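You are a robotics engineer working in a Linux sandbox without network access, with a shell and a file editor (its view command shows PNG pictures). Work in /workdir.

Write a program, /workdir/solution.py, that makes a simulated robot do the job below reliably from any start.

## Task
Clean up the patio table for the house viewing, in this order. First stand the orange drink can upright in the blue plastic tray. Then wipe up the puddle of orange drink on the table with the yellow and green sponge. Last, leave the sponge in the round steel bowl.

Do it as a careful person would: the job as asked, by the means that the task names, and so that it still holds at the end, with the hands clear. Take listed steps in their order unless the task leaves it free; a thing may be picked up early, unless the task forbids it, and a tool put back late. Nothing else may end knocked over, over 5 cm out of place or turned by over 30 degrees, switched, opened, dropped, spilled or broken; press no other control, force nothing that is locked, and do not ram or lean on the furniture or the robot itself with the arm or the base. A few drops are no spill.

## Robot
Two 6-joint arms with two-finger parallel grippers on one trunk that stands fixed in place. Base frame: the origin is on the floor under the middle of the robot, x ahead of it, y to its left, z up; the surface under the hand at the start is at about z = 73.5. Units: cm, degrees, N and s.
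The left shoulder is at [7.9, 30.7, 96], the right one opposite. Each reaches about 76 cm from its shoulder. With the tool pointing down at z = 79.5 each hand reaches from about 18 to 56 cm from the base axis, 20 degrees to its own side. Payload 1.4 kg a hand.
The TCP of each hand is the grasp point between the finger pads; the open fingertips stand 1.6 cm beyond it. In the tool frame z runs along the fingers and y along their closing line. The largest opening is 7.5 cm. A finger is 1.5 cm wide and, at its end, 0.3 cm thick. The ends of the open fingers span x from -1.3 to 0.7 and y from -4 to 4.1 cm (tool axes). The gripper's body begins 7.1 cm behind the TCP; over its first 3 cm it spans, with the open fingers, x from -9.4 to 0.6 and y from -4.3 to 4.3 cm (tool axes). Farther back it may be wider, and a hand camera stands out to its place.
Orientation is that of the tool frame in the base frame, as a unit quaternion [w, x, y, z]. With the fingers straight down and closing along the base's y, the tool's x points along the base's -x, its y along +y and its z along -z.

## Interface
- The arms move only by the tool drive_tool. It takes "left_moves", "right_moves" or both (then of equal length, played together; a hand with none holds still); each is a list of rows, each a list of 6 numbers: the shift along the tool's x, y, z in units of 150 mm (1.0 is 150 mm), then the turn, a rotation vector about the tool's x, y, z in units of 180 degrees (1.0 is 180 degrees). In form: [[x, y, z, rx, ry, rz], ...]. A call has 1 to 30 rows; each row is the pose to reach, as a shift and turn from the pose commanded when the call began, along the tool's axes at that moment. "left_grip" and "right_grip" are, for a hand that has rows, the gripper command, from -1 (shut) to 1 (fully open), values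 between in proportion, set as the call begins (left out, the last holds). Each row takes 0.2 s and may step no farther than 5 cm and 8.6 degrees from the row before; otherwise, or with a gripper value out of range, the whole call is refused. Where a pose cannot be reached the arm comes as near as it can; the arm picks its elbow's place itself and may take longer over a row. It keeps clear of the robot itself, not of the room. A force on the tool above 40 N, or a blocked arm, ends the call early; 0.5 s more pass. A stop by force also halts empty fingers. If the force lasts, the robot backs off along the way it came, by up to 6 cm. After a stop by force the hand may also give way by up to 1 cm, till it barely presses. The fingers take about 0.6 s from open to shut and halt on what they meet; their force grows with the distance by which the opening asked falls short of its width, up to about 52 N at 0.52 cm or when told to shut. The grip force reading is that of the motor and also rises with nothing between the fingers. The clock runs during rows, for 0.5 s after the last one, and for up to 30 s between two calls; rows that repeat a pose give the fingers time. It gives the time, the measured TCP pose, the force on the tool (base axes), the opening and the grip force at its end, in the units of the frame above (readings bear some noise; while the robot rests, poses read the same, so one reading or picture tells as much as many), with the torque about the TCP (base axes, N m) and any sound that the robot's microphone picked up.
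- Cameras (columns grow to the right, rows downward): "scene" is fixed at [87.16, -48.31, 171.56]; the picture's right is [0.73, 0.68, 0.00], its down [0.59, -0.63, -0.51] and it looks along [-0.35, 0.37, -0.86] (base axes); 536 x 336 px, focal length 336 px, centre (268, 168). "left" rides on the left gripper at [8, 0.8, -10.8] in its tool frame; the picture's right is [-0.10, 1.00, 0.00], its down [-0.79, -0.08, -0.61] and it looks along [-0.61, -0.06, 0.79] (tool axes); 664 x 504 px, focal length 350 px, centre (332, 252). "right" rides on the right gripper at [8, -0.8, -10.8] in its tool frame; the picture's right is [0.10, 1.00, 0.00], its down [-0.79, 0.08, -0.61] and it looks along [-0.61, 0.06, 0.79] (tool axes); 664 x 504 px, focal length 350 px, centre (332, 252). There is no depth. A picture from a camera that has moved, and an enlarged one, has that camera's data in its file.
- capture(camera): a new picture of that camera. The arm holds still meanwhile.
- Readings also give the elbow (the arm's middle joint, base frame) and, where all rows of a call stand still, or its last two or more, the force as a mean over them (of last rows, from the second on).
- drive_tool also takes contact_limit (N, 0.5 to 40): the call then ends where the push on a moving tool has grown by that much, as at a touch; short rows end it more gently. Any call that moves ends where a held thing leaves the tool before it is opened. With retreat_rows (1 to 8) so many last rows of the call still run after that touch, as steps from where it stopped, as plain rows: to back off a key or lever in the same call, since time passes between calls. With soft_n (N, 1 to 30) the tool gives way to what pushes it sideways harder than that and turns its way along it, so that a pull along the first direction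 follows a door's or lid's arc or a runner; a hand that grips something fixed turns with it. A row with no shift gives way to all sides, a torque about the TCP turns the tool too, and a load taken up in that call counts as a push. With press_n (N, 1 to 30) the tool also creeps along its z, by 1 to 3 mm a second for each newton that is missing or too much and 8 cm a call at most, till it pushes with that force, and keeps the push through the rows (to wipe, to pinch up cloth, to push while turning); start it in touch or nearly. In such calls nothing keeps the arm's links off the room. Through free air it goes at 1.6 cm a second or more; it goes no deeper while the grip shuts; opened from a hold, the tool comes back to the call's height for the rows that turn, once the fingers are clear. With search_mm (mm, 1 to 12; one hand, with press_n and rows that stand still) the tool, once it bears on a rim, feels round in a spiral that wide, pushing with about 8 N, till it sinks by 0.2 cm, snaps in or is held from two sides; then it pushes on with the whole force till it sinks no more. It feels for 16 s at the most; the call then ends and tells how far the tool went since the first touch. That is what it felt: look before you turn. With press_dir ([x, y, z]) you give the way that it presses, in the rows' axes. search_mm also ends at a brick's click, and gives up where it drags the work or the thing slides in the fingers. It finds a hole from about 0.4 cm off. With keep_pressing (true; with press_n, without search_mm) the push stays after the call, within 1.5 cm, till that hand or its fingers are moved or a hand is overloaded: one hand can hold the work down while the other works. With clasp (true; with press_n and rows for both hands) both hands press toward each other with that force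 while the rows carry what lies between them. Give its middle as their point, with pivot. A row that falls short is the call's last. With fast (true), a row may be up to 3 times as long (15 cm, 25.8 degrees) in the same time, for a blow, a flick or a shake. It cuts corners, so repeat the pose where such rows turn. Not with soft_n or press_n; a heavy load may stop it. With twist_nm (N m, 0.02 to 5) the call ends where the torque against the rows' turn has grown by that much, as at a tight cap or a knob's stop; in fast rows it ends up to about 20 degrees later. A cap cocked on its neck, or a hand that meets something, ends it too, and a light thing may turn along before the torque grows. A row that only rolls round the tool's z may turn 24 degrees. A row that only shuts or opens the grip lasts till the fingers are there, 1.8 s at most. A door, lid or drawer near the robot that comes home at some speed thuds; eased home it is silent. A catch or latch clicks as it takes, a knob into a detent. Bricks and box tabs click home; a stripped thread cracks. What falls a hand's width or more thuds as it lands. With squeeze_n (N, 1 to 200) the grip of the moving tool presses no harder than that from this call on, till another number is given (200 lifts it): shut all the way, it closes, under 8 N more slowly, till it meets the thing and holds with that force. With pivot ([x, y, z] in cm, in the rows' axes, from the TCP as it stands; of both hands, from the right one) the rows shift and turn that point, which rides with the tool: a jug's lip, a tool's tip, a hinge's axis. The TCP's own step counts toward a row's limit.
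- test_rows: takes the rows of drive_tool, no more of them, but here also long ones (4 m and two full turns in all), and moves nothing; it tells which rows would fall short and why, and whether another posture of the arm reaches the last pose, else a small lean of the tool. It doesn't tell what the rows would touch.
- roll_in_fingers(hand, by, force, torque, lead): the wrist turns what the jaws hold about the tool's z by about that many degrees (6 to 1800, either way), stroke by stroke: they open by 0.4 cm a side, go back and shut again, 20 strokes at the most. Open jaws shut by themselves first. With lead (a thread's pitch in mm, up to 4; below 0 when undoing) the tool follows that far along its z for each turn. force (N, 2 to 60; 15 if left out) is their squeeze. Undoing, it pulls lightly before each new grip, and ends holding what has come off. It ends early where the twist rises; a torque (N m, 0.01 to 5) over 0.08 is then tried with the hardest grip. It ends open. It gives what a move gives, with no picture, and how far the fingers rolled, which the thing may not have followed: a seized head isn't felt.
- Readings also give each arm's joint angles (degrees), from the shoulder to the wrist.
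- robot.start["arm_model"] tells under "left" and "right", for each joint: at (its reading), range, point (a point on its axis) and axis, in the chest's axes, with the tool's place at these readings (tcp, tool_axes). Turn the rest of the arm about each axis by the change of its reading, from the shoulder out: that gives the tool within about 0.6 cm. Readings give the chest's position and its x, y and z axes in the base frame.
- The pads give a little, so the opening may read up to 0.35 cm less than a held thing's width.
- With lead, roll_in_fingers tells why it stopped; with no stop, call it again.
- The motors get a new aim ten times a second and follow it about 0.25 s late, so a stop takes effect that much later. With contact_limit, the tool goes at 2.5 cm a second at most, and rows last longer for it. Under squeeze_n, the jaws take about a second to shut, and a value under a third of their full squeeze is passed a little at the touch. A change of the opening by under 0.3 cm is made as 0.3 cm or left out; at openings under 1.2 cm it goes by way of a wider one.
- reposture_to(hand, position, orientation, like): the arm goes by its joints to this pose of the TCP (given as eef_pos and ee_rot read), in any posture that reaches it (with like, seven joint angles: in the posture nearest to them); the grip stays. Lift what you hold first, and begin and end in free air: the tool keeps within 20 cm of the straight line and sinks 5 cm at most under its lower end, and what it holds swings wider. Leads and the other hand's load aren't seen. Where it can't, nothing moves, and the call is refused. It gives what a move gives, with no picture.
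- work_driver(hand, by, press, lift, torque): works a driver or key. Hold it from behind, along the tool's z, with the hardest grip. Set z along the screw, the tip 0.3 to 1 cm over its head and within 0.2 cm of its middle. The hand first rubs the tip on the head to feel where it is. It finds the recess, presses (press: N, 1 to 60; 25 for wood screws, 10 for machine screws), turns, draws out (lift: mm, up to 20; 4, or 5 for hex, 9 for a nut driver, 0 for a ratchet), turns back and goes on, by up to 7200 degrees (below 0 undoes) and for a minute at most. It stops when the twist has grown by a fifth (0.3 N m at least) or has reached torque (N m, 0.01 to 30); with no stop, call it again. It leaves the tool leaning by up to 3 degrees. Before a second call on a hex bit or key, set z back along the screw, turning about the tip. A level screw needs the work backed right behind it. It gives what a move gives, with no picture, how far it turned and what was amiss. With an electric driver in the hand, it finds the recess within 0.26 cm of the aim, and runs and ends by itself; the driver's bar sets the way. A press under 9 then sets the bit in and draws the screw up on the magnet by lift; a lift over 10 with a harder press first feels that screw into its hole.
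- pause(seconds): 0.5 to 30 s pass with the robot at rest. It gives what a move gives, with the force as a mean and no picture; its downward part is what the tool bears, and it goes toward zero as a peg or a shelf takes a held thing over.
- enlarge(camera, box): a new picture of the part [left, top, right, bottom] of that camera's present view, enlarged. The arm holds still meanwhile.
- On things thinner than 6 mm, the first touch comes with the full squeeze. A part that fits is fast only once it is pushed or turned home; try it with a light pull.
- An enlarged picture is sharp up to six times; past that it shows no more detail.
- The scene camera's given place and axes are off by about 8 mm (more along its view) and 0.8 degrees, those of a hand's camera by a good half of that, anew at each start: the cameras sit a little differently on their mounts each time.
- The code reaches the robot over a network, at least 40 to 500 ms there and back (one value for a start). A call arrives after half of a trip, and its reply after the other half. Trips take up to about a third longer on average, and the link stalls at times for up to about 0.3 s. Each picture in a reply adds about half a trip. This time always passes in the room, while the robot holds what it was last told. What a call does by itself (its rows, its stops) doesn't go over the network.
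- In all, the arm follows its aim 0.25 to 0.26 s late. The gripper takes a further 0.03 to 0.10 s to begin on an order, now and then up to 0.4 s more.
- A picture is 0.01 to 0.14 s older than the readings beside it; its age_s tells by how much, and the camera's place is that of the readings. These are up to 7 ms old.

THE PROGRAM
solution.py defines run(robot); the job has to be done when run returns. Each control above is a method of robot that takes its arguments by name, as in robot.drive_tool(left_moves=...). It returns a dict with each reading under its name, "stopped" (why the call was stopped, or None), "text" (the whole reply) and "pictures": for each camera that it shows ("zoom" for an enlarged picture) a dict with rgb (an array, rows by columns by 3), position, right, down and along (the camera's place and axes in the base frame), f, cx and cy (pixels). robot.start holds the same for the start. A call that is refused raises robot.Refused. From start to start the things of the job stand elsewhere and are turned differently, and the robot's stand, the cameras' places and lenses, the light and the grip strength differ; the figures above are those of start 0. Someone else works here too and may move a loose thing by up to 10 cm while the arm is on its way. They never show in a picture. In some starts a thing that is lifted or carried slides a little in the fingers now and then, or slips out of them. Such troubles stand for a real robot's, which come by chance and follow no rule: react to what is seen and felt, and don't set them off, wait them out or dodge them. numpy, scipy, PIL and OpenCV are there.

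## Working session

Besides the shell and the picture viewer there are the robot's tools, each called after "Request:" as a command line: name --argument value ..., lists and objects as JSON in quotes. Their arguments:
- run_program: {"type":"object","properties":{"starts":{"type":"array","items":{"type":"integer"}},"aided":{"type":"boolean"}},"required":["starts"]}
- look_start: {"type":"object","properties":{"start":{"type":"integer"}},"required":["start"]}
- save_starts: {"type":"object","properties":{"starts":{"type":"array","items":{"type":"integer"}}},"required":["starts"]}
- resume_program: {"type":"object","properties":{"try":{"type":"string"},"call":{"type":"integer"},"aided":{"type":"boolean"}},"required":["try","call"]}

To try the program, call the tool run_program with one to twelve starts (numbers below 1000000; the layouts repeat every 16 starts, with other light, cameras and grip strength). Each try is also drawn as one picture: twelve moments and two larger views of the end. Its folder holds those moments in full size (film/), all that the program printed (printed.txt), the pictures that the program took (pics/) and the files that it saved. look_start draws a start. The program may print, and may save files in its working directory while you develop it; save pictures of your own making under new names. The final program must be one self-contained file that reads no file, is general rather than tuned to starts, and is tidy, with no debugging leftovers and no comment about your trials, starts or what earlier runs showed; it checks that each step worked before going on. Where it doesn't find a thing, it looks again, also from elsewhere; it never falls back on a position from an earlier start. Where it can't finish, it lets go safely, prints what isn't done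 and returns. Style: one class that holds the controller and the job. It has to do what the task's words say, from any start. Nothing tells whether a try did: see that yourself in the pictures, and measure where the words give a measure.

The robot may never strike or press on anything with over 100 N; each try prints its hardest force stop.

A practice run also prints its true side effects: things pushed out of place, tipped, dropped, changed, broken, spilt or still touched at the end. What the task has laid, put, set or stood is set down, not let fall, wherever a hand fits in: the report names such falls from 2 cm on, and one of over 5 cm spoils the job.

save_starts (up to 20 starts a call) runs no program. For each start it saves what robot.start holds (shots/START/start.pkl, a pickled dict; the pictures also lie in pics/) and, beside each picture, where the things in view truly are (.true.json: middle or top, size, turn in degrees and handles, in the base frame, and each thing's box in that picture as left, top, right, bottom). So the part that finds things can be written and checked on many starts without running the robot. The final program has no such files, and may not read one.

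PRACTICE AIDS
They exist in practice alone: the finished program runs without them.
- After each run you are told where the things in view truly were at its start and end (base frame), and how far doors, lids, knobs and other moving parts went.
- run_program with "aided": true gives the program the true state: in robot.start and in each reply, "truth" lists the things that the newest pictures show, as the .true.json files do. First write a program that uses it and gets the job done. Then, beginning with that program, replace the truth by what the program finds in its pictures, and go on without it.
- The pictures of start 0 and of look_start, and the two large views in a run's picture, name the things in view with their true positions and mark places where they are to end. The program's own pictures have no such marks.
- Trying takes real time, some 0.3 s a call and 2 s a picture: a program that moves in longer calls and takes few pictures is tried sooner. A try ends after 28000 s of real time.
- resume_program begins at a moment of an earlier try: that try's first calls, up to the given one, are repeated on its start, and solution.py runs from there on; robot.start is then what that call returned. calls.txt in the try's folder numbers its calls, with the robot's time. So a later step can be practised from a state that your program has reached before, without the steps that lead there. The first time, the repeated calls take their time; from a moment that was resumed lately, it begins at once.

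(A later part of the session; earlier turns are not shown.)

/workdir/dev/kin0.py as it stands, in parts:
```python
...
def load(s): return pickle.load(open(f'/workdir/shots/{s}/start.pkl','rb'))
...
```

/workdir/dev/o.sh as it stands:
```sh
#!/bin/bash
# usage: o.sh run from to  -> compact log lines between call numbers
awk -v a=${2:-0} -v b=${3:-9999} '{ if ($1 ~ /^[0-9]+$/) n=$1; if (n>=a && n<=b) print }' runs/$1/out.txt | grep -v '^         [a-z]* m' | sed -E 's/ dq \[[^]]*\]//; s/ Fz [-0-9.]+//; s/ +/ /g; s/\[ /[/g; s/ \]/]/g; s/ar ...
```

```bash
cd /workdir; W=190 dev/o.sh 024_start103 20 125 | grep -v -E 'stops so far: [0-9]+.\]$|WET|PUD|settle|overviews|recover/rest|REL|^ *$' | sed -E 's/ cam \[.*//; s/(bowl|sponge):\[[^]]*\](e\[[^]]*\])? ?//g; s/the commanded.*//; s/pick_can\///' | cut -c1-160 | head -90
```

```text
 20 LOOK right 1.2s tray:[57.7 55.1 61.9]e[0.1 -0.4]
 PLAN plan_can ('left', 40) 0.0s
 21 t54 l inspect/travel at [45.2 48.7 93.1] err [0.1 -0.3 -0.4] g 7.49 0.1
 22 LOOK left 1.3s tray:[57.5 55.4 61.9]e[-0.1 -0.1]
 23 t60 l approach/inspect/travel at [24. 30.2 90.3] err [-0.2 0.1 -0.2] g 7.49 0.1
 24 LOOK left 1.5s can:[30.3 35.5 -42.8]e[0.2 0.1] tray:[57.6 55.5 61.7]e[-0. 0.]
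 PLAN plan_can ('left', 40) 0.0s
 25 t64 l close_in/travel at [27.6 31.6 87.] err [-0.3 -0. -0.5] g 7.49 0.0
 28 LOOK left 0.4s can:[30.3 35.5 -40.5]e[0.2 0.1]
 29 t69 l close_in/travel at [28.2 32.1 86.3] err [0.1 0.1 0.2] g 7.49 0.0
 30 LOOK left 0.4s can:[30.3 35.6 -39.4]e[0.2 0.2]
 31 t71 l slide at [28.9 33. 85.1] err [0.3 0.1 0.1] g 7.49 0.0
 32 t73 l slide at [30.2 35.7 80.9] err [-0.1 0.1 -0.2] g 7.49 0.0
 33 t75 l take/set_fingers at [30.1 35.6 80.8] err [-0.2 0. -0.3] g 6.5 31.3
 34 t76 l take at [30.1 35.6 80.8] err [-0.2 0. -0.3] g 6.5 31.4
 35 t78 l take/slide at [30.6 35.7 83.9] err [0.3 0.2 0.3] g 6.34 30.6 held [-0.6 -0.6 -4.4] 2.0
 37 t90 l hover_over/travel at [57.7 55.4 88.2] err [0.1 -0.1 0.3] g 6.34 30.4 held [-1.4 0.4 -4.5] 2.0
 38 LOOK scene 0.1s tray:[66. 65.7 59.1]e[-0. -0.1]
 39 LOOK right 0.4s
 40 t94 l hover_over/travel at [64.1 63.6 89.1] err [0.2 0. 0.7] g 6.34 30.8 held [-0.8 1. -4.9] 12.0
 41 LOOK scene 0.1s tray:[73.2 74.8 55.1]e[-0.2 0.6]
 42 LOOK right 0.7s
stand can in tray: the tray is out of reach
 43 t97 l recover/slide at [63.9 63.7 91.] err [-0. 0.1 0.1] g 6.34 31.3 held [-0.9 1. -4.8] 11.0
 45 LOOK scene 0.4s tray:[73.3 74.5 55.]e[-0.1 0.3]
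 47 LOOK right 1.2s 
 49 LOOK right 0.4s 
 50 t113 l regrip/put_down/travel at [59.3 63.3 84.] err [0.3 0.3 0.4] g 6.34 30.9 held [-1.5 0.3 -4.7] 2.0
 51 t114 l put_down/f/set_down/slide at [59.9 63.5 83.9] err [0.8 0.5 1.6] g 6.34 30.2 held [-1.5 0.4 -4.6] 2.0
 52 t116 l put_down/f/set_down/slide at [60.4 63.9 83.8] err [1.4 0.9 2.9] g 6.34 30.4 held [-1.5 0.4 -4.5] 2.0
 53 t117 l put_down/f/set_down/slide at [60.5 63.9 83.7] err [1.4 0.9 3.1] g 6.34 30.7 held [-1.5 0.4 -4.4] 2.0
 PLAN set_down 2.6363464852361886 0.0s
 54 t119 l regrip/put_down/let_go at [60.6 64. 83.9] err [0.1 0. 0.2] g 6.34 30.2
 55 t120 l d_can_in_tray/regrip/put_down/let_go/set_fingers at [60.5 64. 83.9] err [0.1 0.1 0.2] g 7.49 0.1
 56 t122 l regrip/put_down/slide at [55. 60.4 86.9] err [-0.2 -0.2 -0.6] g 7.49 0.2
 57 t127 l regrip/rest at [26.3 36.8 98.] err [-0.3 -0.2 -0.] g 7.49 0.1
stand can in tray: the can has been put down for a better grip
 59 LOOK scene 0.7s can:[59.3 65.2 28.5]e[0.5 0.8] 
 61 LOOK left 1.0s 
 63 LOOK right 0.5s can:[59.2 65.1 30.4]e[0.4 0.7]
 64 LOOK scene 0.6s can:[59.2 65.1 49.3]e[0.4 0.7] 
 65 LOOK left 1.0s 
 66 LOOK right 0.6s can:[59.1 65.2 47.1]e[0.3 0.8]
 68 LOOK left 0.6s 
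 71 LOOK right 0.5s 
 74 LOOK left 1.5s can:[59.2 64.6 38.3]e[0.4 0.2] tray:[73.5 74.2 51.5]e[0.1 -0.]
 PLAN plan_can ('left', 80) 0.4s
 75 t164 r rest at [34.2 -18.5 102.8] err [0.2 -0.1 0.6] g 7.49 0.0
 76 t170 l inspect/travel at [58.9 64.4 93.9] err [0.4 0.1 0.4] g 7.49 0.1
 77 LOOK left 0.1s
 78 t172 l approach/inspect/travel at [52.4 60. 90.1] err [-0.1 -0.2 -0.4] g 7.49 0.2
 79 LOOK left 0.3s can:[59.3 64.5 48.1]e[0.5 0.1]
 PLAN plan_can ('left', 80) 0.4s
 80 t178 l close_in/travel at [53.4 60.7 87.3] err [-0.1 -0.1 -0.2] g 7.49 0.0
 81 LOOK left 0.3s can:[59.3 64.5 42.2]e[0.5 0.1]
 82 t181 l close_in/travel at [54.1 61.2 84.] err [0.2 0.2 0.1] g 7.49 0.1
 83 LOOK left 0.4s can:[59.3 64.5 32.9]e[0.5 0.1]
 84 t183 l slide at [55.3 61.9 83.7] err [0.2 0.2 0.1] g 7.49 0.1
 85 t185 l slide at [59.3 64.5 83.] err [0.1 0. 0.2] g 7.49 0.1
 86 t187 l take/set_fingers at [59.4 64.5 83.] err [0.1 0. 0.2] g 6.43 30.3
 87 t188 l take at [59.4 64.5 83.] err [0.1 0. 0.2] g 6.43 30.3
 88 t190 l take/slide at [59.1 64.2 84.8] err [-0.1 -0.2 -0.5] g 6.43 30.3 held [-0.7 -0. -4.] 1.0
 !! 89 ['stopped in row 9 (left hand): the held thing left the tool; 
 89 t194 l hover_over/travel at [62.6 66.7 94.4] err [0. 0. 0.] g 0.58 0.1 held [-6.2 15.3 -17.6] 90.0
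stand can in tray: the left arm stopped: stopped in row 9 (left hand): the held thing left the tool; 
 90 t195 l recover/let_go at [62.7 66.6 94.4] err [0.1 -0.1 -0.] g 0.0 40.9
 91 t197 l recover/let_go/set_fingers at [62.7 66.6 94.4] err [0.1 -0.1 -0.] g 7.49 0.0
 95 LOOK scene 0.4s 
 97 LOOK left 0.9s 
 99 LOOK right 0.4s 
100 LOOK scene 0.4s 
101 LOOK left 1.7s 
102 LOOK right 0.9s 
104 LOOK left 1.1s 
107 LOOK right 0.9s 
110 LOOK left 1.5s 
112 LOOK right 1.2s 
114 LOOK left 1.2s 
117 LOOK right 1.0s 
120 LOOK left 1.1s 
122 LOOK right 1.1s 
124 LOOK left 0.8s
```

View /workdir/runs/024_start103/film.png

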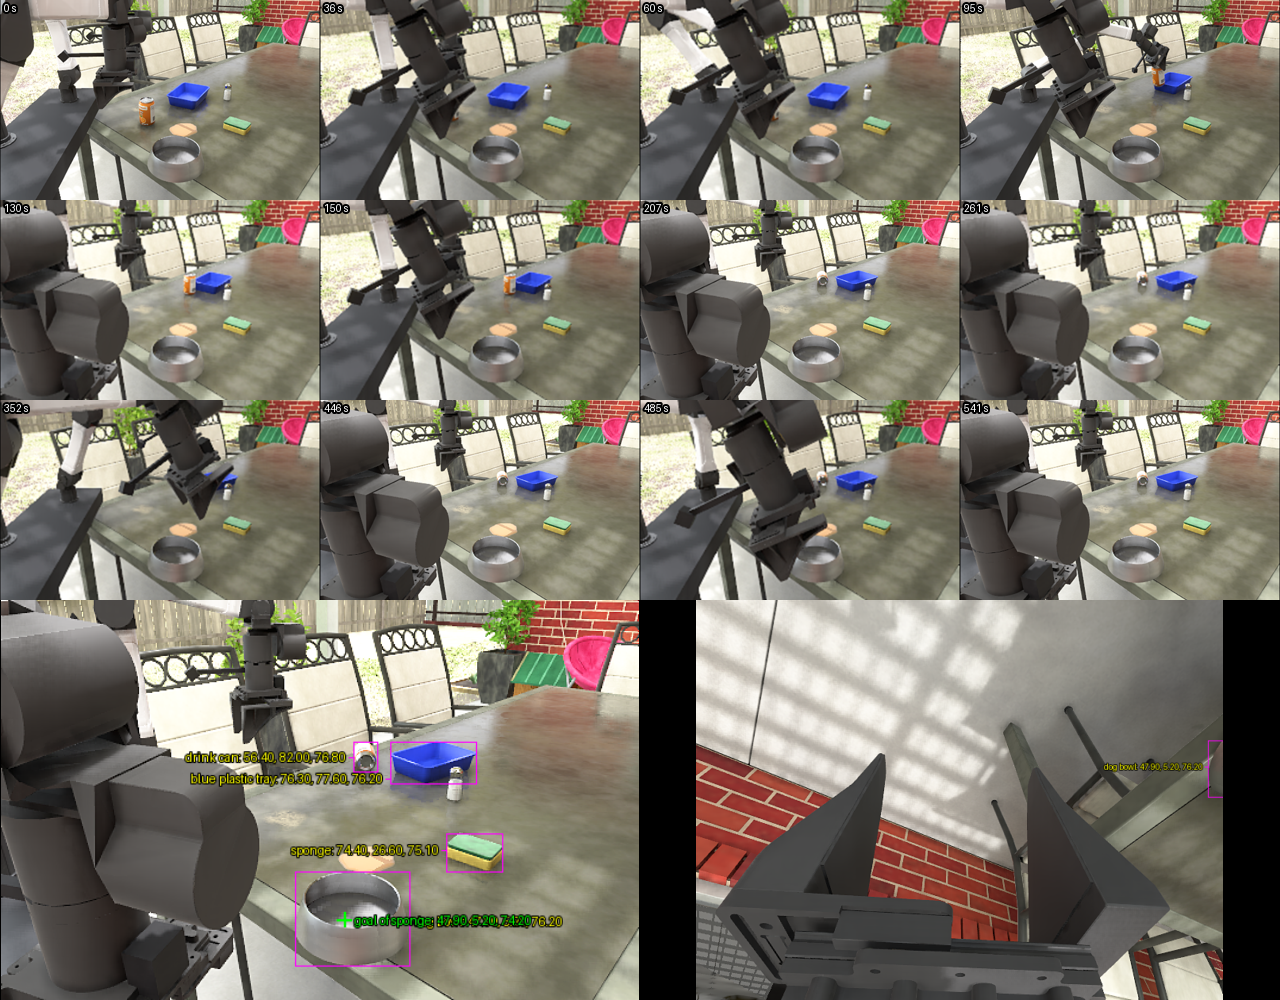

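```bash
cd /workdir/dev; cat > /tmp/t8.py <<'E'
import re,glob,numpy as np
for f in sorted(glob.glob('/workdir/runs/0[12]*/out.txt')):
    if int(f[14:17])<15: continue
    base=None;ev=[];prev=None
    for l in open(f):
        m=re.match(r' *(\d+) t(\d+) (\w) (\S+) at \[(.*?)\].* g (\S+) (\S+)',l)
        if not m: continue
        z=float(m.group(5).split()[2]);w=float(m.group(6));h=re.search(r'held \[(.*?)\] (\S+)',l)
        if m.group(4).endswith('take'): kind='can' if w>5.7 else 'spo';prev=np.array([np.nan,np.nan,(79.25 if kind=='can' else 75.1)-z]);t0=int(m.group(2));w0=w;pt=0;continue
        if h and prev is not None and 'drag' not in l:
            v=np.array(h.group(1).split(),float);d=v[2]-prev[2];tl=float(h.group(2))
            if abs(d)>.8 and 'set_down' not in l or abs(tl-pt)>9: ev.append(f'{kind}:{m.group(4).split("/")[-2] if "/" in m.group(4) else m.group(4)}+{int(m.group(2))-t0}s dz{d:.1f} tilt{tl:.0f} w{w-w0:.1f}')
            prev=v;pt=tl
    if ev: print(f[14:27],' | '.join(ev)[:260])
E
python /tmp/t8.py; python - <<'E'
import pickle
L=pickle.load(open('/workdir/runs/024_start103/log.pkl','rb'))['log']
print(L[34][2]['text'][-400:]);print(L[34][2].keys())
E
ls ../runs/024_start103/pics | head -12;  ls ../runs/024_start103/pics | wc -l
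```

```text
015_start12/o can:stand_can_in_tray+4s dz-4.6 tilt0 w-3.0
015_start2/ou can:stand_can_in_tray+5s dz-4.3 tilt0 w-5.4
017_start37/o spo:wipe+34s dz-0.9 tilt0 w-0.3
017_start42/o spo:wipe+32s dz-2.3 tilt0 w-0.3 | spo:wipe+34s dz2.3 tilt0 w-0.3 | spo:wipe+38s dz-2.5 tilt0 w-0.3 | spo:step_aside+45s dz1.8 tilt0 w-0.3
017_start46/o spo:wipe+26s dz-1.6 tilt0 w-0.3 | spo:wipe+28s dz1.6 tilt0 w-0.3 | spo:wipe+33s dz-1.0 tilt0 w-0.3 | spo:wipe+56s dz-1.0 tilt0 w-0.3
019_start58/o spo:take+2s dz-1.0 tilt0 w-1.7
021_start83/o can:hover_over+13s dz-1.3 tilt6 w-0.0
021_start89/o spo:wipe+38s dz-1.0 tilt0 w-0.3
021_start92/o spo:wipe+41s dz-0.9 tilt0 w-0.6
022_start103/ can:hover_over+6s dz-4.0 tilt0 w-6.0 | can:hover_over+10s dz-9.6 tilt90 w-2.3
022_start106/ spo:take+3s dz1.5 tilt0 w0.0
022_start110/ spo:wipe+34s dz-0.9 tilt0 w-0.5
022_start93/o spo:wipe+37s dz-0.9 tilt0 w-0.3
022_start98/o can:hover_over+6s dz-4.3 tilt0 w-5.4
023_start16/o can:_topple+7s dz1.6 tilt37 w0.0
023_start17/o can:_topple+8s dz0.5 tilt37 w0.0
023_start18/o can:_topple+12s dz-0.3 tilt38 w0.0
023_start19/o can:_topple+8s dz0.3 tilt38 w0.0
023_start20/o can:_topple+5s dz0.3 tilt38 w0.0
023_start21/o can:_topple+6s dz0.3 tilt38 w0.0
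023_start23/o can:_topple+9s dz0.1 tilt38 w0.0
023_start25/o can:_topple+8s dz-0.2 tilt36 w-0.0
023_start27/o can:_topple+5s dz0.4 tilt38 w0.0
023_start28/o can:_topple+6s dz-0.3 tilt38 w0.0
024_start103/ can:take+2s dz-2.9 tilt2 w-0.2 | can:hover_over+18s dz-0.4 tilt12 w-0.2 | can:hover_over+6s dz-13.6 tilt90 w-5.8
024_start106/ spo:wipe+35s dz-1.4 tilt0 w0.0 | spo:wipe+38s dz1.5 tilt0 w0.0
024_start115/ spo:wipe+38s dz-0.9 tilt0 w-0.3
024_start122/ spo:take+2s dz1.4 tilt0 w0.0
024_start124/ spo:wipe+37s dz-0.9 tilt0 w-0.3
024_start21/o spo:wipe+35s dz-0.9 tilt0 w-0.5
-0.189, 0.965, 0.033]
right_ft_force: [0.1, 0.2, -1.7]
right_wrist_torque: [-0.01, 0.04, -0.03]
right_grip_width: 7.49
right_grasp_force: 0.0
right_joint angles: [22.1, -2.5, 0.0, 97.1, 64.3, 90.1, -0.1]
right_elbow: [6.79, -29.7, 122.4]
left joints allow a turn about the tool's z of: [180.0, -70.0]
chest position: [-0.0, -0.03, 96.0]
chest axes: [[1.0, 0.0, 0.0], [0.0, 1.0, 0.0], [0.0, 0.0, 1.0]]
dict_keys(['stopped', 'text', 't', 'left_eef_pos', 'left_ee_rot', 'left_ft_force', 'left_wrist_torque', 'left_grip_width', 'left_grasp_force', 'left_joint angles', 'left_elbow', 'right_eef_pos', 'right_ee_rot', 'right_ft_force', 'right_wrist_torque', 'right_grip_width', 'right_grasp_force', 'right_joint angles', 'right_elbow', "left joints allow a turn about the tool's z of", 'chest position', 'chest axes', 'truth'])
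000_left.json
000_left.png
000_right.json
000_right.png
000_scene.json
000_scene.png
006_scene.json
006_scene.png
008_left.json
008_left.png
011_right.json
011_right.png
204
```

```bash
cd /workdir; ls; ls dev src; wc -l src/*.py; cat dev/build.sh; cat src/head.py
```

```text
dev
pics
runs
shots
solution.py
src
start0
dev:
base.py
build.sh
col.py
debug.py
delta.py
ed.py
edges.py
err0.py
fake.py
fing.py
fing2.py
fing3.py
gfit.py
head_v1.py
job_v1.py
kin0.py
lag.py
land.py
lens.py
lens2.py
m.sh
mc.py
meanfinger.npy
mont.py
o.sh
plan.py
prog.py
rect.py
rel.py
rep.py
rv.py
sh.py
show.py
tv.py
tv2.py
v1.py

src:
head.py
job.py
kin.py
vision.py
  558 src/head.py
  837 src/job.py
   45 src/kin.py
  361 src/vision.py
 1801 total
#!/bin/bash
cd /workdir
if [ "$1" = debug ]; then cat src/head.py src/job.py dev/debug.py > solution.py; echo "MODE = '$2'" >> solution.py; else cat src/head.py src/job.py | grep -v '# DEBUG' > solution.py; fi
cat src/head.py src/job.py > dev/prog.py
python -c "import ast;ast.parse(open('solution.py').read())"
"""Clear the patio table: the can into the tray, the puddle wiped up, the sponge into the bowl.

Things are found by fitting their outlines to the pictures. One Kalman filter holds their places together with the
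errors of the cameras and of the hands' pose readings, so the hands are steered by where they truly are.
Units are cm, degrees and N, in the base frame.
"""
import contextlib
import itertools
import math
from types import SimpleNamespace

import cv2
import numpy as np
from scipy.spatial import cKDTree
from scipy.spatial.transform import Rotation

TABLE = 73.5
UP = np.array([0.0, 0.0, 1.0])


# ---------------------------------------------------------------- geometry

def turn(degrees):
    return cv2.Rodrigues(np.radians(degrees).astype(float))[0]


def turn_between(first, second):
    """The rotation vector, in the first frame's axes, that leads from it to the second."""
    return np.degrees(Rotation.from_matrix(first.T @ second).as_rotvec())


def heading(degrees):
    return np.array([math.cos(math.radians(degrees)), math.sin(math.radians(degrees)), 0.0])


def ramp(values, low, high):
    return np.clip((values - low) / (high - low), 0, 1)


def ring(radius, z, count=36):
    angle = np.linspace(0, 2 * np.pi, count, endpoint=False)
    return np.c_[radius * np.cos(angle), radius * np.sin(angle), np.full(count, z)]


def lathed(*profile):
    return np.vstack([ring(radius, z) for radius, z in profile])


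def slab(length, width, corner, z):
    angle = np.radians([quarter + step for quarter in (0, 90, 180, 270) for step in (0.1, 22, 45, 68, 89.9)])
    rim = np.c_[np.cos(angle), np.sin(angle)]
    return np.c_[np.sign(rim) * [length / 2 - corner, width / 2 - corner] + corner * rim, np.full(len(angle), z)]


def placed(points, pose):
    """The points of a thing that stands on the table at pose (x, y, yaw), in the base frame."""
    return points @ np.array([heading(pose[2]), heading(pose[2] + 90), UP]) + [pose[0], pose[1], TABLE]


def change_of(kind, earlier, later):
    """The shift and the turn between two poses of a thing. A turn that doesn't show doesn't count."""
    return np.r_[(later - earlier)[:2], 0 if kind in ("can", "bowl") else (later[2] - earlier[2] + 90) % 180 - 90]


def hull_of(points):
    return points[cv2.convexHull(points.astype(np.float32), returnPoints=False)[:, 0]]


def area(polygon):
    return cv2.contourArea(polygon.astype(np.float32))


def outside(hull, points):
    """How far points lie outside a convex polygon; negative inside."""
    edge = np.roll(hull, -1, 0) - hull
    normal = np.c_[edge[:, 1], -edge[:, 0]] / (np.hypot(*edge.T)[:, None] + 1e-9)
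    return (points @ normal.T - (normal * hull).sum(1)).max(-1)


# Each thing's convex body and, for the round ones, the ring that shows as an inner edge.
SHAPES = {
    "tray": [np.vstack([slab(22, 16, 2, 5.5), slab(22, 16, 2, 5.2), slab(18.8, 12.8, 1.5, 0.2)])],
    "sponge": [np.vstack([slab(9.1, 6.1, 0.7, 3.15), slab(9.1, 6.1, 0.7, 0.1)])],
    "can": [lathed((3.3, 1.0), (3.3, 9.9), (2.7, 11.45)), lathed((2.7, 11.45), (2.7, 11.2))],
    "bowl": [lathed((9.5, 0.1), (9.0, 2.0), (7.8, 5.5)), lathed((7.6, 5.5))],
}
SHAPES["tipped sponge"] = [np.vstack([slab(9.1, 3.15, 0.5, 6.1), slab(9.1, 3.15, 0.5, 0.1)])]
SHAPES["fallen can"] = [part[:, ::-1] * [1, 1, -1] + [-5.75, 0, 3.3] for part in SHAPES["can"]]  # its lid toward its yaw
POSTURES = {"tray": ["tray"], "sponge": ["sponge", "tipped sponge"], "can": ["can", "fallen can"], "bowl": ["bowl"]}
TRAY_FLOOR, BOWL_FLOOR, CAN_WEIGHT = 0.4, 0.7, 3.5


# ---------------------------------------------------------------- the arms

HANDS, OTHER = ("left", "right"), {"left": "right", "right": "left"}
BASES = {"left": np.array([6.0, 30.0, 96.0]), "right": np.array([6.0, -30.0, 96.0])}
UPPER_ARM, FOREARM, ELBOW_STEP, WRIST_LINK = 26.4, 24.5, 6.0, 7.4
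HAND_ROOT = np.array([-4.4, 0.0, -16.63])
JOINT_LIMITS = np.array([[-100, -80, 30, -87.5, -87, -117], [100, 100, 172, 87.5, 87, 117]])
JOINT_RESERVE = np.array([5, 5, 10, 3, 10, 10])
STIFFNESS = np.array([80, 80, 80, 10.5, 10.5, 10.5])  # N m per radian
FRICTION = np.array([0.15, 0.7, 0.8, 0.55, 0.2, 0.15])  # degrees by which a moving joint trails its command
FINGER = np.array([[0.7, 5.16, -2.73], [0.7, 4.7, -1.61], [0.7, 4.46, -0.97], [0.7, 4.32, -0.26], [0.7, 3.98, 1.72],
                   [0.59, 3.75, 1.85], [-0.54, 3.75, 1.66], [-1.12, 3.75, 1.26], [-2.35, 3.75, -0.45]])
# Balls (x, y, z, radius) in tool axes: the fingers, then the gripper's body and the camera on its stalk.
FINGER_BALLS = np.array([[x, side * y, z, radius] for side in (-1, 1) for x, y, z, radius in (
    (-0.2, 3.9, 1.0, 0.7), (-0.8, 4.1, -1.8, 1.2), (-1.5, 4.5, -5.0, 1.9))])
BODY_BALLS = np.array([[-2, 3.2, -8.5, 2.8], [-2, -3.2, -8.5, 2.8], [-7, 3.2, -8.5, 2.8], [-7, -3.2, -8.5, 2.8],
                       [-4.4, 0, -14, 4.0], [4.5, 0, -11.5, 1.5], [8, 0, -10.8, 2.0]])


def tool_axes(yaw, pitch, roll=0.0):
    """The tool pointing down, tipped outward by pitch toward yaw, then rolled about its fingers."""
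    return turn([0, 0, yaw]) @ turn([0, 180 - pitch, 0]) @ turn([0, 0, roll])


def bearing(hand, point):
    return math.degrees(math.atan2(point[1] - BASES[hand][1], point[0] - BASES[hand][0]))


def joints(hand, tcp, rot):
    """The six joint angles for a tool pose; beyond its reach the arm is stretched straight."""
    root = tcp + rot @ HAND_ROOT
    swing = bearing(hand, root)
    out, side, root = heading(swing), heading(swing + 90), root - BASES[hand]
    pitch = math.atan2(rot[:, 2] @ out, -rot[2, 2])
    across, up = root @ out - WRIST_LINK * math.sin(pitch) - 2, root[2] + WRIST_LINK * math.cos(pitch)
    lower = math.hypot(FOREARM, ELBOW_STEP)
    bend = math.acos(min(1, (across ** 2 + up ** 2 - UPPER_ARM ** 2 - lower ** 2) / (2 * UPPER_ARM * lower)))
    shoulder = math.atan2(across, up) - math.atan2(lower * math.sin(bend), UPPER_ARM + lower * math.cos(bend))
    elbow = bend + math.atan2(ELBOW_STEP, FOREARM)
    back = -math.cos(pitch) * out - math.sin(pitch) * UP
    roll = math.atan2(-back @ rot[:, 1], back @ rot[:, 0])
    sway = math.asin(rot[:, 2] @ side)
    return np.r_[swing, np.degrees([shoulder, elbow, math.pi - pitch - shoulder - elbow, sway, roll])]


def arm_pose(hand, angles):
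    """The TCP, the tool's axes, and the places of shoulder, elbow, wrist and hand root for six joint angles."""
    out, side = heading(angles[0]), heading(angles[0] + 90)

    def leaning(degrees):
        return math.sin(math.radians(degrees)) * out + math.cos(math.radians(degrees)) * UP

    upper, lower, link = np.cumsum(angles[1:4])
    shoulder = BASES[hand] + 2 * out
    elbow = shoulder + UPPER_ARM * leaning(upper)
    wrist = elbow + FOREARM * leaning(lower) + ELBOW_STEP * leaning(lower - 90)
    root = wrist + WRIST_LINK * leaning(link)
    rot = np.c_[leaning(link + 90), side, leaning(link)] @ turn([-angles[4], 0, 0]) @ turn([0, 0, angles[5]])
    return root - rot @ HAND_ROOT, rot, np.array([shoulder, elbow, wrist, root])


def skeleton(hand, angles):
    """Points along an arm, from its shoulder to its fingers and its camera."""
    tcp, rot, places = arm_pose(hand, angles)
    corners = np.vstack([places, tcp + np.array([[-6, 0, -8.5], [0, 0, 0], [7, 0, -11]]) @ rot.T])
    return np.linspace(corners[:-1], corners[1:], 4).reshape(-1, 3)


def arms_apart(hand, postures, other_postures):
    """Whether an arm in any of its postures keeps well clear of the other arm in any of its own."""
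    mine = np.vstack([skeleton(hand, angles) for angles in postures])
    return all(cKDTree(mine).query(skeleton(OTHER[hand], angles))[0].min() > 19 for angles in other_postures)


def flex(hand, angles, force):
    """How far each soft joint has to be commanded beyond its place for the TCP to exert a force."""
    if not np.any(force):
        return 0
    tcp = arm_pose(hand, angles)[0]
    levers = np.array([arm_pose(hand, angles + step)[0] - tcp for step in np.eye(6)]) / math.radians(1) / 100
    return np.degrees(levers @ force / STIFFNESS)


def mileage(poses):
    """The way gone at each of a run of poses; a turn counts as a shift of 1 cm for each 2.2 degrees."""
    steps = [max(np.linalg.norm(b[0] - a[0]), np.linalg.norm(turn_between(a[1], b[1])) / 2.2) for a, b in zip(poses, poses[1:])]
    return np.r_[0, np.cumsum(steps)]


def eased(distance, degrees, pace):
    """Fractions of a move, one a row, that start and end gently."""
    count = math.ceil(1.4 * max(distance / pace, degrees / (2.2 * pace), 0.01))
    even = np.arange(1, count + 1) / count
    return 0.3 * even + 0.7 * (1 - np.cos(np.pi * even)) / 2


# ---------------------------------------------------------------- pictures

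# The filter's state: (x, y, yaw) of each thing, then for each camera its turn, shift, zoom (%) and barrel (%), and the
# errors of the six joints that carry it.
SLOTS = {name: np.arange(start, start + size) for name, start, size in (
    ("tray", 0, 3), ("sponge", 3, 3), ("can", 6, 3), ("bowl", 9, 3), ("scene", 12, 8), ("left", 20, 14), ("right", 34, 14))}
SLOTS.update({kind: SLOTS[thing] for thing, kinds in POSTURES.items() for kind in kinds})
FIRST_SPREAD = np.array([15, 15, 40] * 4 + [0.6] * 3 + [0.7] * 3 + [1.5, 4]
                        + [0.5, 0.5, 0.5, 0.1, 0.1, 0.25, 2, 4, 0.8, 1.3, 1.5, 3, 2.3, 3.5] * 2)
JOINT_DRIFT = np.array([0.25, 0.5, 0.6, 0.9, 0.6, 0.6])  # by how much the joints' errors change with the posture


def make_view(picture, camera):
    smooth = cv2.GaussianBlur(np.asarray(picture["rgb"], np.float32) / 255, (0, 0), 0.7)
    hsv = cv2.cvtColor(smooth, cv2.COLOR_RGB2HSV)
    hue, sat, val = hsv.transpose(2, 0, 1)
    orange = ramp(hue, 12, 18) * ramp(hue - 14 * ramp(val, 0.96, 0.99), 52, 44) * (val > 0.12)  # glare turns it yellow
    u, _, vt = np.linalg.svd(np.array([picture["right"], picture["down"], picture["along"]], float))
    origin = np.array(picture["position"], float)
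    return SimpleNamespace(
        camera=camera, hsv=hsv, log=np.log(smooth + 0.04), orange=orange * ramp(sat, 0.3, 0.6), paint=orange * ramp(sat, 0.52, 0.7),
        hidden=np.zeros(hue.shape, np.uint8), origin=origin, axes=u @ vt, pivot=origin, frame=np.eye(3), f=picture["f"],
        barrel=0.0, centre=np.array([picture["cx"], picture["cy"]]))


def corrected(view, state):
    """The view as it truly is. A hand's camera keeps its own fingers in place whatever its turn and zoom."""
    error, pivot, frame = state[SLOTS[view.camera]], view.pivot, view.frame
    if view.camera in BASES:
        pivot, frame, _ = arm_pose(view.camera, view.angles + error[8:])
    rot = frame @ turn(error[:3]) @ view.frame.T
    arm = view.origin - view.pivot
    arm = arm + error[6] / 100 * (arm @ view.axes[2]) * view.axes[2]
    return SimpleNamespace(**{**vars(view), "axes": view.axes @ rot.T, "f": view.f * (1 + error[6] / 100),
                              "origin": pivot + rot @ arm + frame @ error[3:6], "barrel": error[7] / 100})


def project(view, points):
    local = (points - view.origin) @ view.axes.T
    flat = local[..., :2] / np.maximum(local[..., 2:], 1.0)
    return view.centre + view.f * flat * (1 - view.barrel * np.minimum(flat[..., :1] ** 2 + flat[..., 1:] ** 2, 1.5))


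def on_plane(view, pixels, z):
    flat = (pixels - view.centre) / view.f
    rays = np.c_[flat * (1 + view.barrel * (flat ** 2).sum(1, keepdims=True)), np.ones(len(pixels))] @ view.axes
    return view.origin + rays * ((z - view.origin[2]) / np.minimum(rays[:, 2:], -1e-3))


def sample(image, pixels):
    column = np.clip(pixels[..., 0], 0, image.shape[1] - 1).astype(int)
    row = np.clip(pixels[..., 1], 0, image.shape[0] - 1).astype(int)
    return image[row, column]


def colours(view, pixels):
    return cv2.remap(view.log, (pixels - 0.5).astype(np.float32), None, cv2.INTER_LINEAR)


def visible(view, pixels):
    return (pixels > 0).all(-1) & (pixels < view.hidden.shape[::-1]).all(-1) & (sample(view.hidden, pixels) == 0)


def in_range(view, points):
    """Points before the robot that the view sees closely or steeply enough to measure."""
    away = np.linalg.norm((points - view.origin)[..., :2], axis=-1)
    steep = view.origin[2] - TABLE > (0.2 if view.camera == "scene" else 0.4) * away
    return (steep | (away < 32)) & (points[..., 0] > 15) & (points[..., 0] < 105) & (abs(points[..., 1]) < 70)


def stencil(view, pixels, margin=0):
    image = np.zeros_like(view.hidden)
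    hull = np.clip(hull_of(pixels), -9999, 9999).astype(np.int32)
    cv2.fillPoly(image, [hull], 1)
    if margin:
        cv2.polylines(image, [hull], True, 1, 2 * margin)
    return image


def mount_offset(view):
    """The shift of a hand's camera, in tool axes, that brings the open fingers' outline onto its picture."""
    camera = SimpleNamespace(**{**vars(view), "origin": view.frame.T @ (view.origin - view.pivot), "axes": view.axes @ view.frame})
    points, normals = [], []
    for side in (-1, 1):
        line = FINGER * [1, side, 1]
        for a, b in zip(line, line[1:]):
            du, dv = project(camera, b) - project(camera, a)
            length = math.hypot(du, dv)
            count = int(length / 4) + 2
            points += [a + (b - a) * (i + 0.5) / count for i in range(count)]
            normals += [(-side * dv / length, side * du / length)] * count
    grey = cv2.GaussianBlur(view.log.mean(2), (0, 0), 0.7)
    slope = np.dstack([cv2.Sobel(grey, -1, 1, 0), cv2.Sobel(grey, -1, 0, 1)]) / 8
    slope /= np.linalg.norm(slope, axis=2, keepdims=True) + 0.03
    best = np.zeros(3)
    for across, ahead, counts in ((1.5, 2.0, (43, 17)), (0.1, 0.3, (9, 9))):
        lateral, depth = np.linspace(-across, across, counts[0]), np.linspace(-ahead, ahead, counts[1])
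        shifts = best + np.stack(np.meshgrid(lateral, lateral, depth), -1).reshape(-1, 3) @ camera.axes
        best = shifts[(sample(slope, project(camera, np.array(points) - shifts[:, None])) * normals).sum((1, 2)).argmax()]
    return best


def gripper_parts(width):
    """Convex pieces of the gripper as its own camera sees it, in tool axes."""
    parts = [np.array([[x, y, z] for y in (-6.2, 6.2) for x, z in ((0.7, -6), (0.7, -9), (-9, -6))])]
    root = np.vstack([FINGER[[0, 2, 8]], [[0.7, 6.2, -4.7], [0.7, 6.2, -6.6], [-7, 3.75, -6.6]]])
< truncated lines 357-373 >
... outlier-tolerant Kalman update from the edges (kind, part, points) found in one view."""
    prior, state = np.linalg.inv(cov), np.array(mean if start is None else start)
    for softness in softnesses:
        info, slope = prior.copy(), prior @ (state - mean)
        for kind, part, points in edges:
            error = misfit(view, kind, part, points, state)
            jacobian = np.zeros((len(error), len(state)))
            for index in (*SLOTS[kind], *SLOTS[view.camera]):
                nudged = state.copy()
                nudged[index] += 0.02
                jacobian[:, index] = (misfit(view, kind, part, points, nudged) - error) / 0.02
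            weight = min(0.25, 10 / len(error)) / (1 + (error / softness) ** 2)
            info += jacobian.T @ (jacobian * weight[:, None])
            slope += jacobian.T @ (weight * error)
        state -= np.linalg.solve(info, slope)
    return state, np.linalg.inv(info)


def loosened(mean, cov, kind, pose):
    """The estimate with all knowledge of one thing dropped, starting afresh from pose."""
    mean, cov, slot = mean.copy(), cov.copy(), SLOTS[kind]
    mean[slot], cov[slot], cov[:, slot] = pose, 0, 0
    cov[slot, slot] = FIRST_SPREAD[slot] ** 2
    return mean, cov


def colour_masks(view, kind):
    """Where the picture has a thing's colours, by several measures of how strong they have to be."""
    hue, sat, val = view.hsv.transpose(2, 0, 1)
    if kind == "tray":
        masks = [(hue > 212) & (hue < 250) & (sat > least) for least in (0.35, 0.5)]
    elif kind in POSTURES["sponge"]:
        masks = [(hue > 43) & (hue < 170) & (sat > np.where(hue > 92, green, yellow))
                 for green, yellow in ((0.22, 0.39), (0.29, 0.46), (0.29, 0.53), (0.13, 0.46))]
    else:
        masks = [view.orange > 0.5, view.paint > 0.5]
    return [cv2.morphologyEx((mask & (val > 0.1)) * (1 - view.hidden), cv2.MORPH_CLOSE, np.ones((3, 3))) for mask in masks]


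def blobs(view, kind):
    """The blobs of a thing's colour, each as its convex outline and the points of its own border on that outline."""
    blind = cv2.dilate(view.hidden, np.ones((5, 5)))
    blind[:3] = blind[-3:] = blind[:, :3] = blind[:, -3:] = 1
    for mask in colour_masks(view, kind):
        for contour in cv2.findContours(mask, cv2.RETR_EXTERNAL, cv2.CHAIN_APPROX_NONE)[0]:
            if area(contour) >= 40:
                border = contour[:, 0] + 0.5
                border += 0.3 * np.sign(border - border.mean(0))
                hull = hull_of(border)
                points = border[(outside(hull, border) > -1.5) & (sample(blind, border) == 0)]
                if len(points) >= 15:
                    yield hull, points[::max(1, len(points) // 50)]


def blob_sightings(view, kind, mean, cov, region):
    """Fits of an oblong thing to the blobs of its colour, as (match, state, spread, edges)."""
    seen, body = corrected(view, mean), SHAPES[kind][0]
    for hull, points in blobs(view, kind):
        middle = on_plane(seen, hull.mean(0)[None], TABLE + body[:, 2].mean())[0]
        size = area(hull) / (area(hull_of(project(seen, placed(body, middle)))) + 1)
        if not (in_range(seen, middle) and region(middle) and 0.2 < size < 3):
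            continue
        edges, flat = [(kind, 0, points)], on_plane(seen, hull, TABLE + body[:, 2].max())[:, :2].astype(np.float32)
        starts = [[*middle[:2], yaw] for yaw in cv2.minAreaRect(flat)[2] + np.arange(0, 180, 45)]
        if outside(outline_of(view, kind, 0, mean), hull.mean(0)) < 0:
            starts.append(mean[SLOTS[kind]])
        for start in starts:
            state, spread = adjust(*loosened(mean, cov, kind, start), view, edges)
            expected, covered = (stencil(view, shape) > view.hidden for shape in (outline_of(view, kind, 0, state), hull))
            yield (expected & covered).sum() / max(1, (expected | covered).sum()) - 0.1, state, spread, edges


def likeness(view, kind, feet, axis=UP):
    """How well the picture shows the can or the bowl with its foot on each of these points; about 1 for a match."""
    above = (view.origin - feet) @ axis
    toward = view.origin - feet - above[:, None] * axis
    toward /= np.linalg.norm(toward, axis=1, keepdims=True) + 1e-6

    def spots(radius, angles, heights):
        angle, z = (grid.ravel()[:, None] for grid in np.meshgrid(np.radians(angles), heights))
        around = np.cos(angle) * toward[:, None] + np.sin(angle) * np.cross(axis, toward)[:, None]
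        return project(view, feet[:, None] + radius * around + z * axis)

    def mean(values, pixels, unseen):
        return np.where(visible(view, pixels), values, unseen).mean(1)

    def contrast(inner, outer):
        step = np.linalg.norm(sample(view.log, inner) - sample(view.log, outer), axis=2)
        return mean(ramp(step, 0.08, 0.45), outer, 0.35)

    def orange(pixels, unseen):
        return mean(sample(view.orange, pixels), pixels, unseen)

    def blueness(pixels):
        return sample(view.log[..., 2], pixels) - sample(view.log[..., 1], pixels)

    if kind in POSTURES["can"]:
        sides, heights = (-90, 90), np.linspace(1.5, 9.5, 7)
        shoulder = orange(spots(3.2, np.linspace(-75, 75, 11), [10.1]), 0.3)
        body = orange(spots(3.3, np.linspace(-70, 70, 7), [1.3, 3, 5, 7]), 0.2)
        flanks = orange(spots(4.1, sides, np.linspace(1.5, 11.5, 6)), 0)
        lid = orange(spots(1.6, np.arange(0, 360, 45), [11.7]), 0) * (above > 14)
        outline = contrast(spots(2.9, sides, heights), spots(3.9, sides, heights))
        beyond = spots(3.7, np.linspace(-70, 70, 7), [0.3, -1.0])
        spill = mean(sample(view.paint, beyond), beyond, 0)
        return 0.5 * shoulder + 0.2 * body + 0.45 * outline - 0.5 * (flanks + lid + spill)
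    circle, front = np.arange(0, 360, 15), np.linspace(-90, 90, 11)
    inside = np.hstack([spots(3, circle[::4], [5.5]), spots(6, circle[::2], [5.5]), spots(8.6, front, [3.5])])
    around = np.hstack([spots(11, front, [0]), spots(9.8, front + 180, [5.5])])
    steel = mean(ramp(blueness(inside) - np.percentile(blueness(around), 35, axis=1)[:, None], 0, 0.1), inside, 0.3)
    bare = mean(ramp(np.median(blueness(inside), axis=1)[:, None] - blueness(around), 0, 0.1), around, 0.3)
    coloured = mean(ramp(sample(view.hsv[..., 1], inside), 0.28, 0.4), inside, 0.05)
    return 0.35 * steel + 0.35 * bare + 0.45 * contrast(spots(6.9, circle, [5.5]), spots(8.5, circle, [5.5])) - coloured


def along(outline):
    """Evenly spaced points of a convex outline, and their normals."""
    closed = np.vstack([outline, outline[:1]])
    length = np.r_[0, np.cumsum(np.hypot(*np.diff(closed, axis=0).T))]
    marks = np.linspace(0, length[-1], 60, endpoint=False)
    points = np.c_[np.interp(marks, length, closed[:, 0]), np.interp(marks, length, closed[:, 1])]
    normal = (np.roll(points, -1, 0) - np.roll(points, 1, 0))[:, ::-1] * [1, -1]
    return points[:, None], (normal / (np.linalg.norm(normal, axis=1, keepdims=True) + 1e-9))[:, None]


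def snapped(view, outline, reach, outermost):
    """The strongest colour edges within reach pixels of an outline. An outermost edge has no can's paint beyond it."""
    points, normal = along(outline)
    steps = np.arange(-reach, reach + 0.01, 0.5)
    lines = points + steps[:, None] * normal
    strength = np.linalg.norm(colours(view, lines + normal) - colours(view, lines - normal), axis=2)
    if outermost:
        strength *= 1 - 0.9 * np.max([sample(view.paint, lines + step * normal) for step in (2.5, 2.5 + reach / 2)], axis=0)
    pick = np.arange(len(lines)), (strength / (strength + 0.25) * (1 - 0.3 * (steps / reach) ** 2)).argmax(1)
    return lines[pick][visible(view, lines).all(1) & (strength[pick] > 0.07)]


def crispness(view, outline, reach):
    """The share of an outline along which the picture has an edge that runs the same way."""
    points, normal = along(outline)
    lines = points + np.linspace(-reach, reach, 5)[:, None] * normal
    across, lengthwise = (np.linalg.norm(colours(view, lines + step) - colours(view, lines - step), axis=2).mean(1)
                          for step in (normal, normal[..., ::-1] * [1, -1]))
    return np.where(visible(view, points[:, 0]), ramp(across / (lengthwise + 0.015), 1.2, 3), 0.4).mean()


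def standing_guesses(view, kind, mean, cov, region):
    """States to fit the standing can or the bowl from: near its last place, and where the picture looks most like it."""
    seen, slot = corrected(view, mean), SLOTS[kind]
    feet = np.stack(np.meshgrid(np.arange(15, 105.0), np.arange(-70, 70.0), TABLE), -1).reshape(-1, 3)
    feet = feet[region(feet) & in_range(seen, feet) & visible(seen, project(seen, feet + 6 * UP))]
    if not len(feet):
        return
    feet = np.vstack([feet + lift * UP for lift in ([0] if view.camera == "scene" else [-1.6, -0.8, 0, 0.8, 1.6])])
    scores, last, seeds = likeness(seen, kind, feet), placed(np.zeros(3), mean[slot]), []
    if np.linalg.norm(feet - last, axis=1).min() < 2:
        seeds.append((last, 2.0))
        for hull, points in blobs(view, kind) if kind == "can" else ():
            outline = outline_of(view, kind, 0, mean)
            if outside(outline, hull.mean(0)) < 0 and 0.4 < area(hull) / area(outline) < 2:
                yield adjust(*loosened(mean, cov, kind, mean[slot]), view, [(kind, 0, points)])[0]
    floor = max(0.45, scores.max() - 0.2)
    while len(seeds) < 5 and scores.max() > floor:
        seeds.append((feet[scores.argmax()], 0.75))
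        scores[np.linalg.norm(feet - seeds[-1][0], axis=1) < 3] = 0
    cube = np.stack(np.meshgrid(*[np.linspace(-1, 1, 9)] * 3), -1).reshape(-1, 3)
    for foot, size in seeds:
        for near in (size * cube, size / 4 * cube):
            foot = foot + near[(likeness(seen, kind, foot + near) - 0.02 * np.linalg.norm(near, axis=1)).argmax()]
        state = mean.copy()
        state[slot[:2]] = foot[:2]
        state[SLOTS[view.camera][3:6]] -= (foot[2] - TABLE) * view.frame[2]
        yield state


def fallen_guesses(view, kind, mean, cov, region):
    """States to fit the fallen can from: the best fits to orange blobs, with the lid at either end."""
    slot, taken = SLOTS[kind], []
    for match, state, _, _ in sorted(blob_sightings(view, kind, mean, cov, region), key=lambda fit: -fit[0]):
        ends = placed(np.array([[-5.0, 0, 0], [5, 0, 0]]), state[slot])
        if match > 0.3 and len(taken) < 3 and all(cKDTree(other).query(ends)[0].max() > 1.5 for other in taken):
            taken.append(ends)
            for flip in (0, 180):
                yield state + flip * (np.arange(len(state)) == slot[2])


def round_sightings(view, kind, mean, cov, region):
    """Fits of the can or the bowl to the edges in the picture, as (match, state, spread, edges)."""
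    slot, fallen, painted = SLOTS[kind], kind == "fallen can", kind in POSTURES["can"]

    def foot_and_axis(pose):
        return (placed(np.array([-5.75, 0, 3.3]), pose), heading(pose[2])) if fallen else (placed(np.zeros(3), pose), UP)

    for state in (fallen_guesses if fallen else standing_guesses)(view, kind, mean, cov, region):
        prior, (foot, axis) = loosened(mean, cov, kind, state[slot]), foot_and_axis(state[slot])
        eye = corrected(view, state).origin - foot
        scale, parts = view.f / np.linalg.norm(eye - 5 * axis), range(1 if painted and eye @ axis < 13 else 2)
        for reach in (0.7, 0.5, 0.3, 0.3):
            found = [snapped(view, outline_of(view, kind, part, state), max(2, round(reach * scale)), painted and not part)
                     for part in parts]
            edges = [(kind, part, found[part]) for part in parts if len(found[part]) >= 8]
            state, spread = adjust(*prior, view, edges, state, (4, 1.5))
        if edges:
            foot, axis = foot_and_axis(state[slot])
            alike = likeness(corrected(view, state), kind, foot[None], axis)[0]
            crisp = np.mean([crispness(view, outline_of(view, kind, part, state), 1 + 0.1 * scale) for part in parts])
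            rim, normal = along(outline_of(view, kind, 0, state))
            beyond = rim + (2 + scale * np.array([[0.2], [0.6]])) * normal
            leak = (sample(view.paint, beyond) * visible(view, beyond)).max(1).mean() * painted
            yield 0.5 * alike + 0.6 * crisp - 0.6 * leak, state, spread, edges


def sighting(view, kind, mean, cov, last_kind):
    """The best convincing match for a thing in one posture, or None. It takes more to believe in a change."""
    slot, camera, best = SLOTS[kind], SLOTS[view.camera], None

    def region(points):
        return np.linalg.norm(points[..., :2] - mean[slot][:2], axis=-1) < (17 if last_kind else np.inf)

    fits = blob_sightings if len(SHAPES[kind]) == 1 else round_sightings
    for match, state, spread, edges in fits(view, kind, mean, cov, region):
        agree = (abs(np.concatenate([misfit(view, *edge, state) for edge in edges])) < 1.5).mean()
        strain = (state - mean)[camera] @ np.linalg.solve(cov[np.ix_(camera, camera)], (state - mean)[camera])
        outline = outline_of(view, kind, 0, state)
        shown = (stencil(view, outline) > view.hidden).sum() / (area(outline) + 1)
        change = change_of(kind, mean[slot], state[slot])
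        slack = 0.3 + 0.01 * np.linalg.norm(view.origin - placed(UP, state[slot]))
        doubt = (cov + spread)[np.ix_(slot, slot)] + np.diag([slack, slack, 4]) ** 2
        moved = kind != last_kind or change @ np.linalg.solve(doubt, change) > 10
        score = match + 0.4 * agree - 0.01 * strain - 0.15 * moved - 0.05 * (kind != last_kind and kind not in POSTURES)
        view.notes.append(f"{kind.replace(' ', '_')} m{match:.2f} a{agree:.2f} st{strain:.1f} sh{shown:.2f} mv{int(moved)} sc{score:.2f} {state[slot].round(1)}")  # DEBUG
        if score > 0.88 and shown > (0.6 if moved else 0.25) and (best is None or score > best.score):
            best = SimpleNamespace(kind=kind, score=score, state=state, edges=edges, moved=moved, yaw=state[slot][2] - change[2])
    return best


def wet_patches(view, middle, reach):
    """The orange patches on a square of the table, each as an array of points, and the share of it in sight."""
    cells = np.stack(np.meshgrid(*(centre + np.arange(-reach, reach, 0.25) for centre in middle[:2]), TABLE), -1)[:, :, 0]
    pixels = project(view, cells)
    shown = visible(view, pixels) & in_range(view, cells)
    if shown.sum() < 500:
        return [], cells[shown]
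    colour = colours(view, pixels)
    red, green, blue = np.moveaxis(colour - np.median(colour[shown], axis=0), 2, 0)
    wet = shown & (red - green > 0.1) & (green - blue > 0.03) & (red > 0.1) & (sample(view.hsv[..., 0], pixels) > 17)
    count, labels, stats, _ = cv2.connectedComponentsWithStats(cv2.morphologyEx(wet.astype(np.uint8), cv2.MORPH_OPEN, np.ones((2, 2))))
    return [cells[labels == label] for label in range(1, count) if stats[label, cv2.CC_STAT_AREA] >= 5], cells[shown]
```

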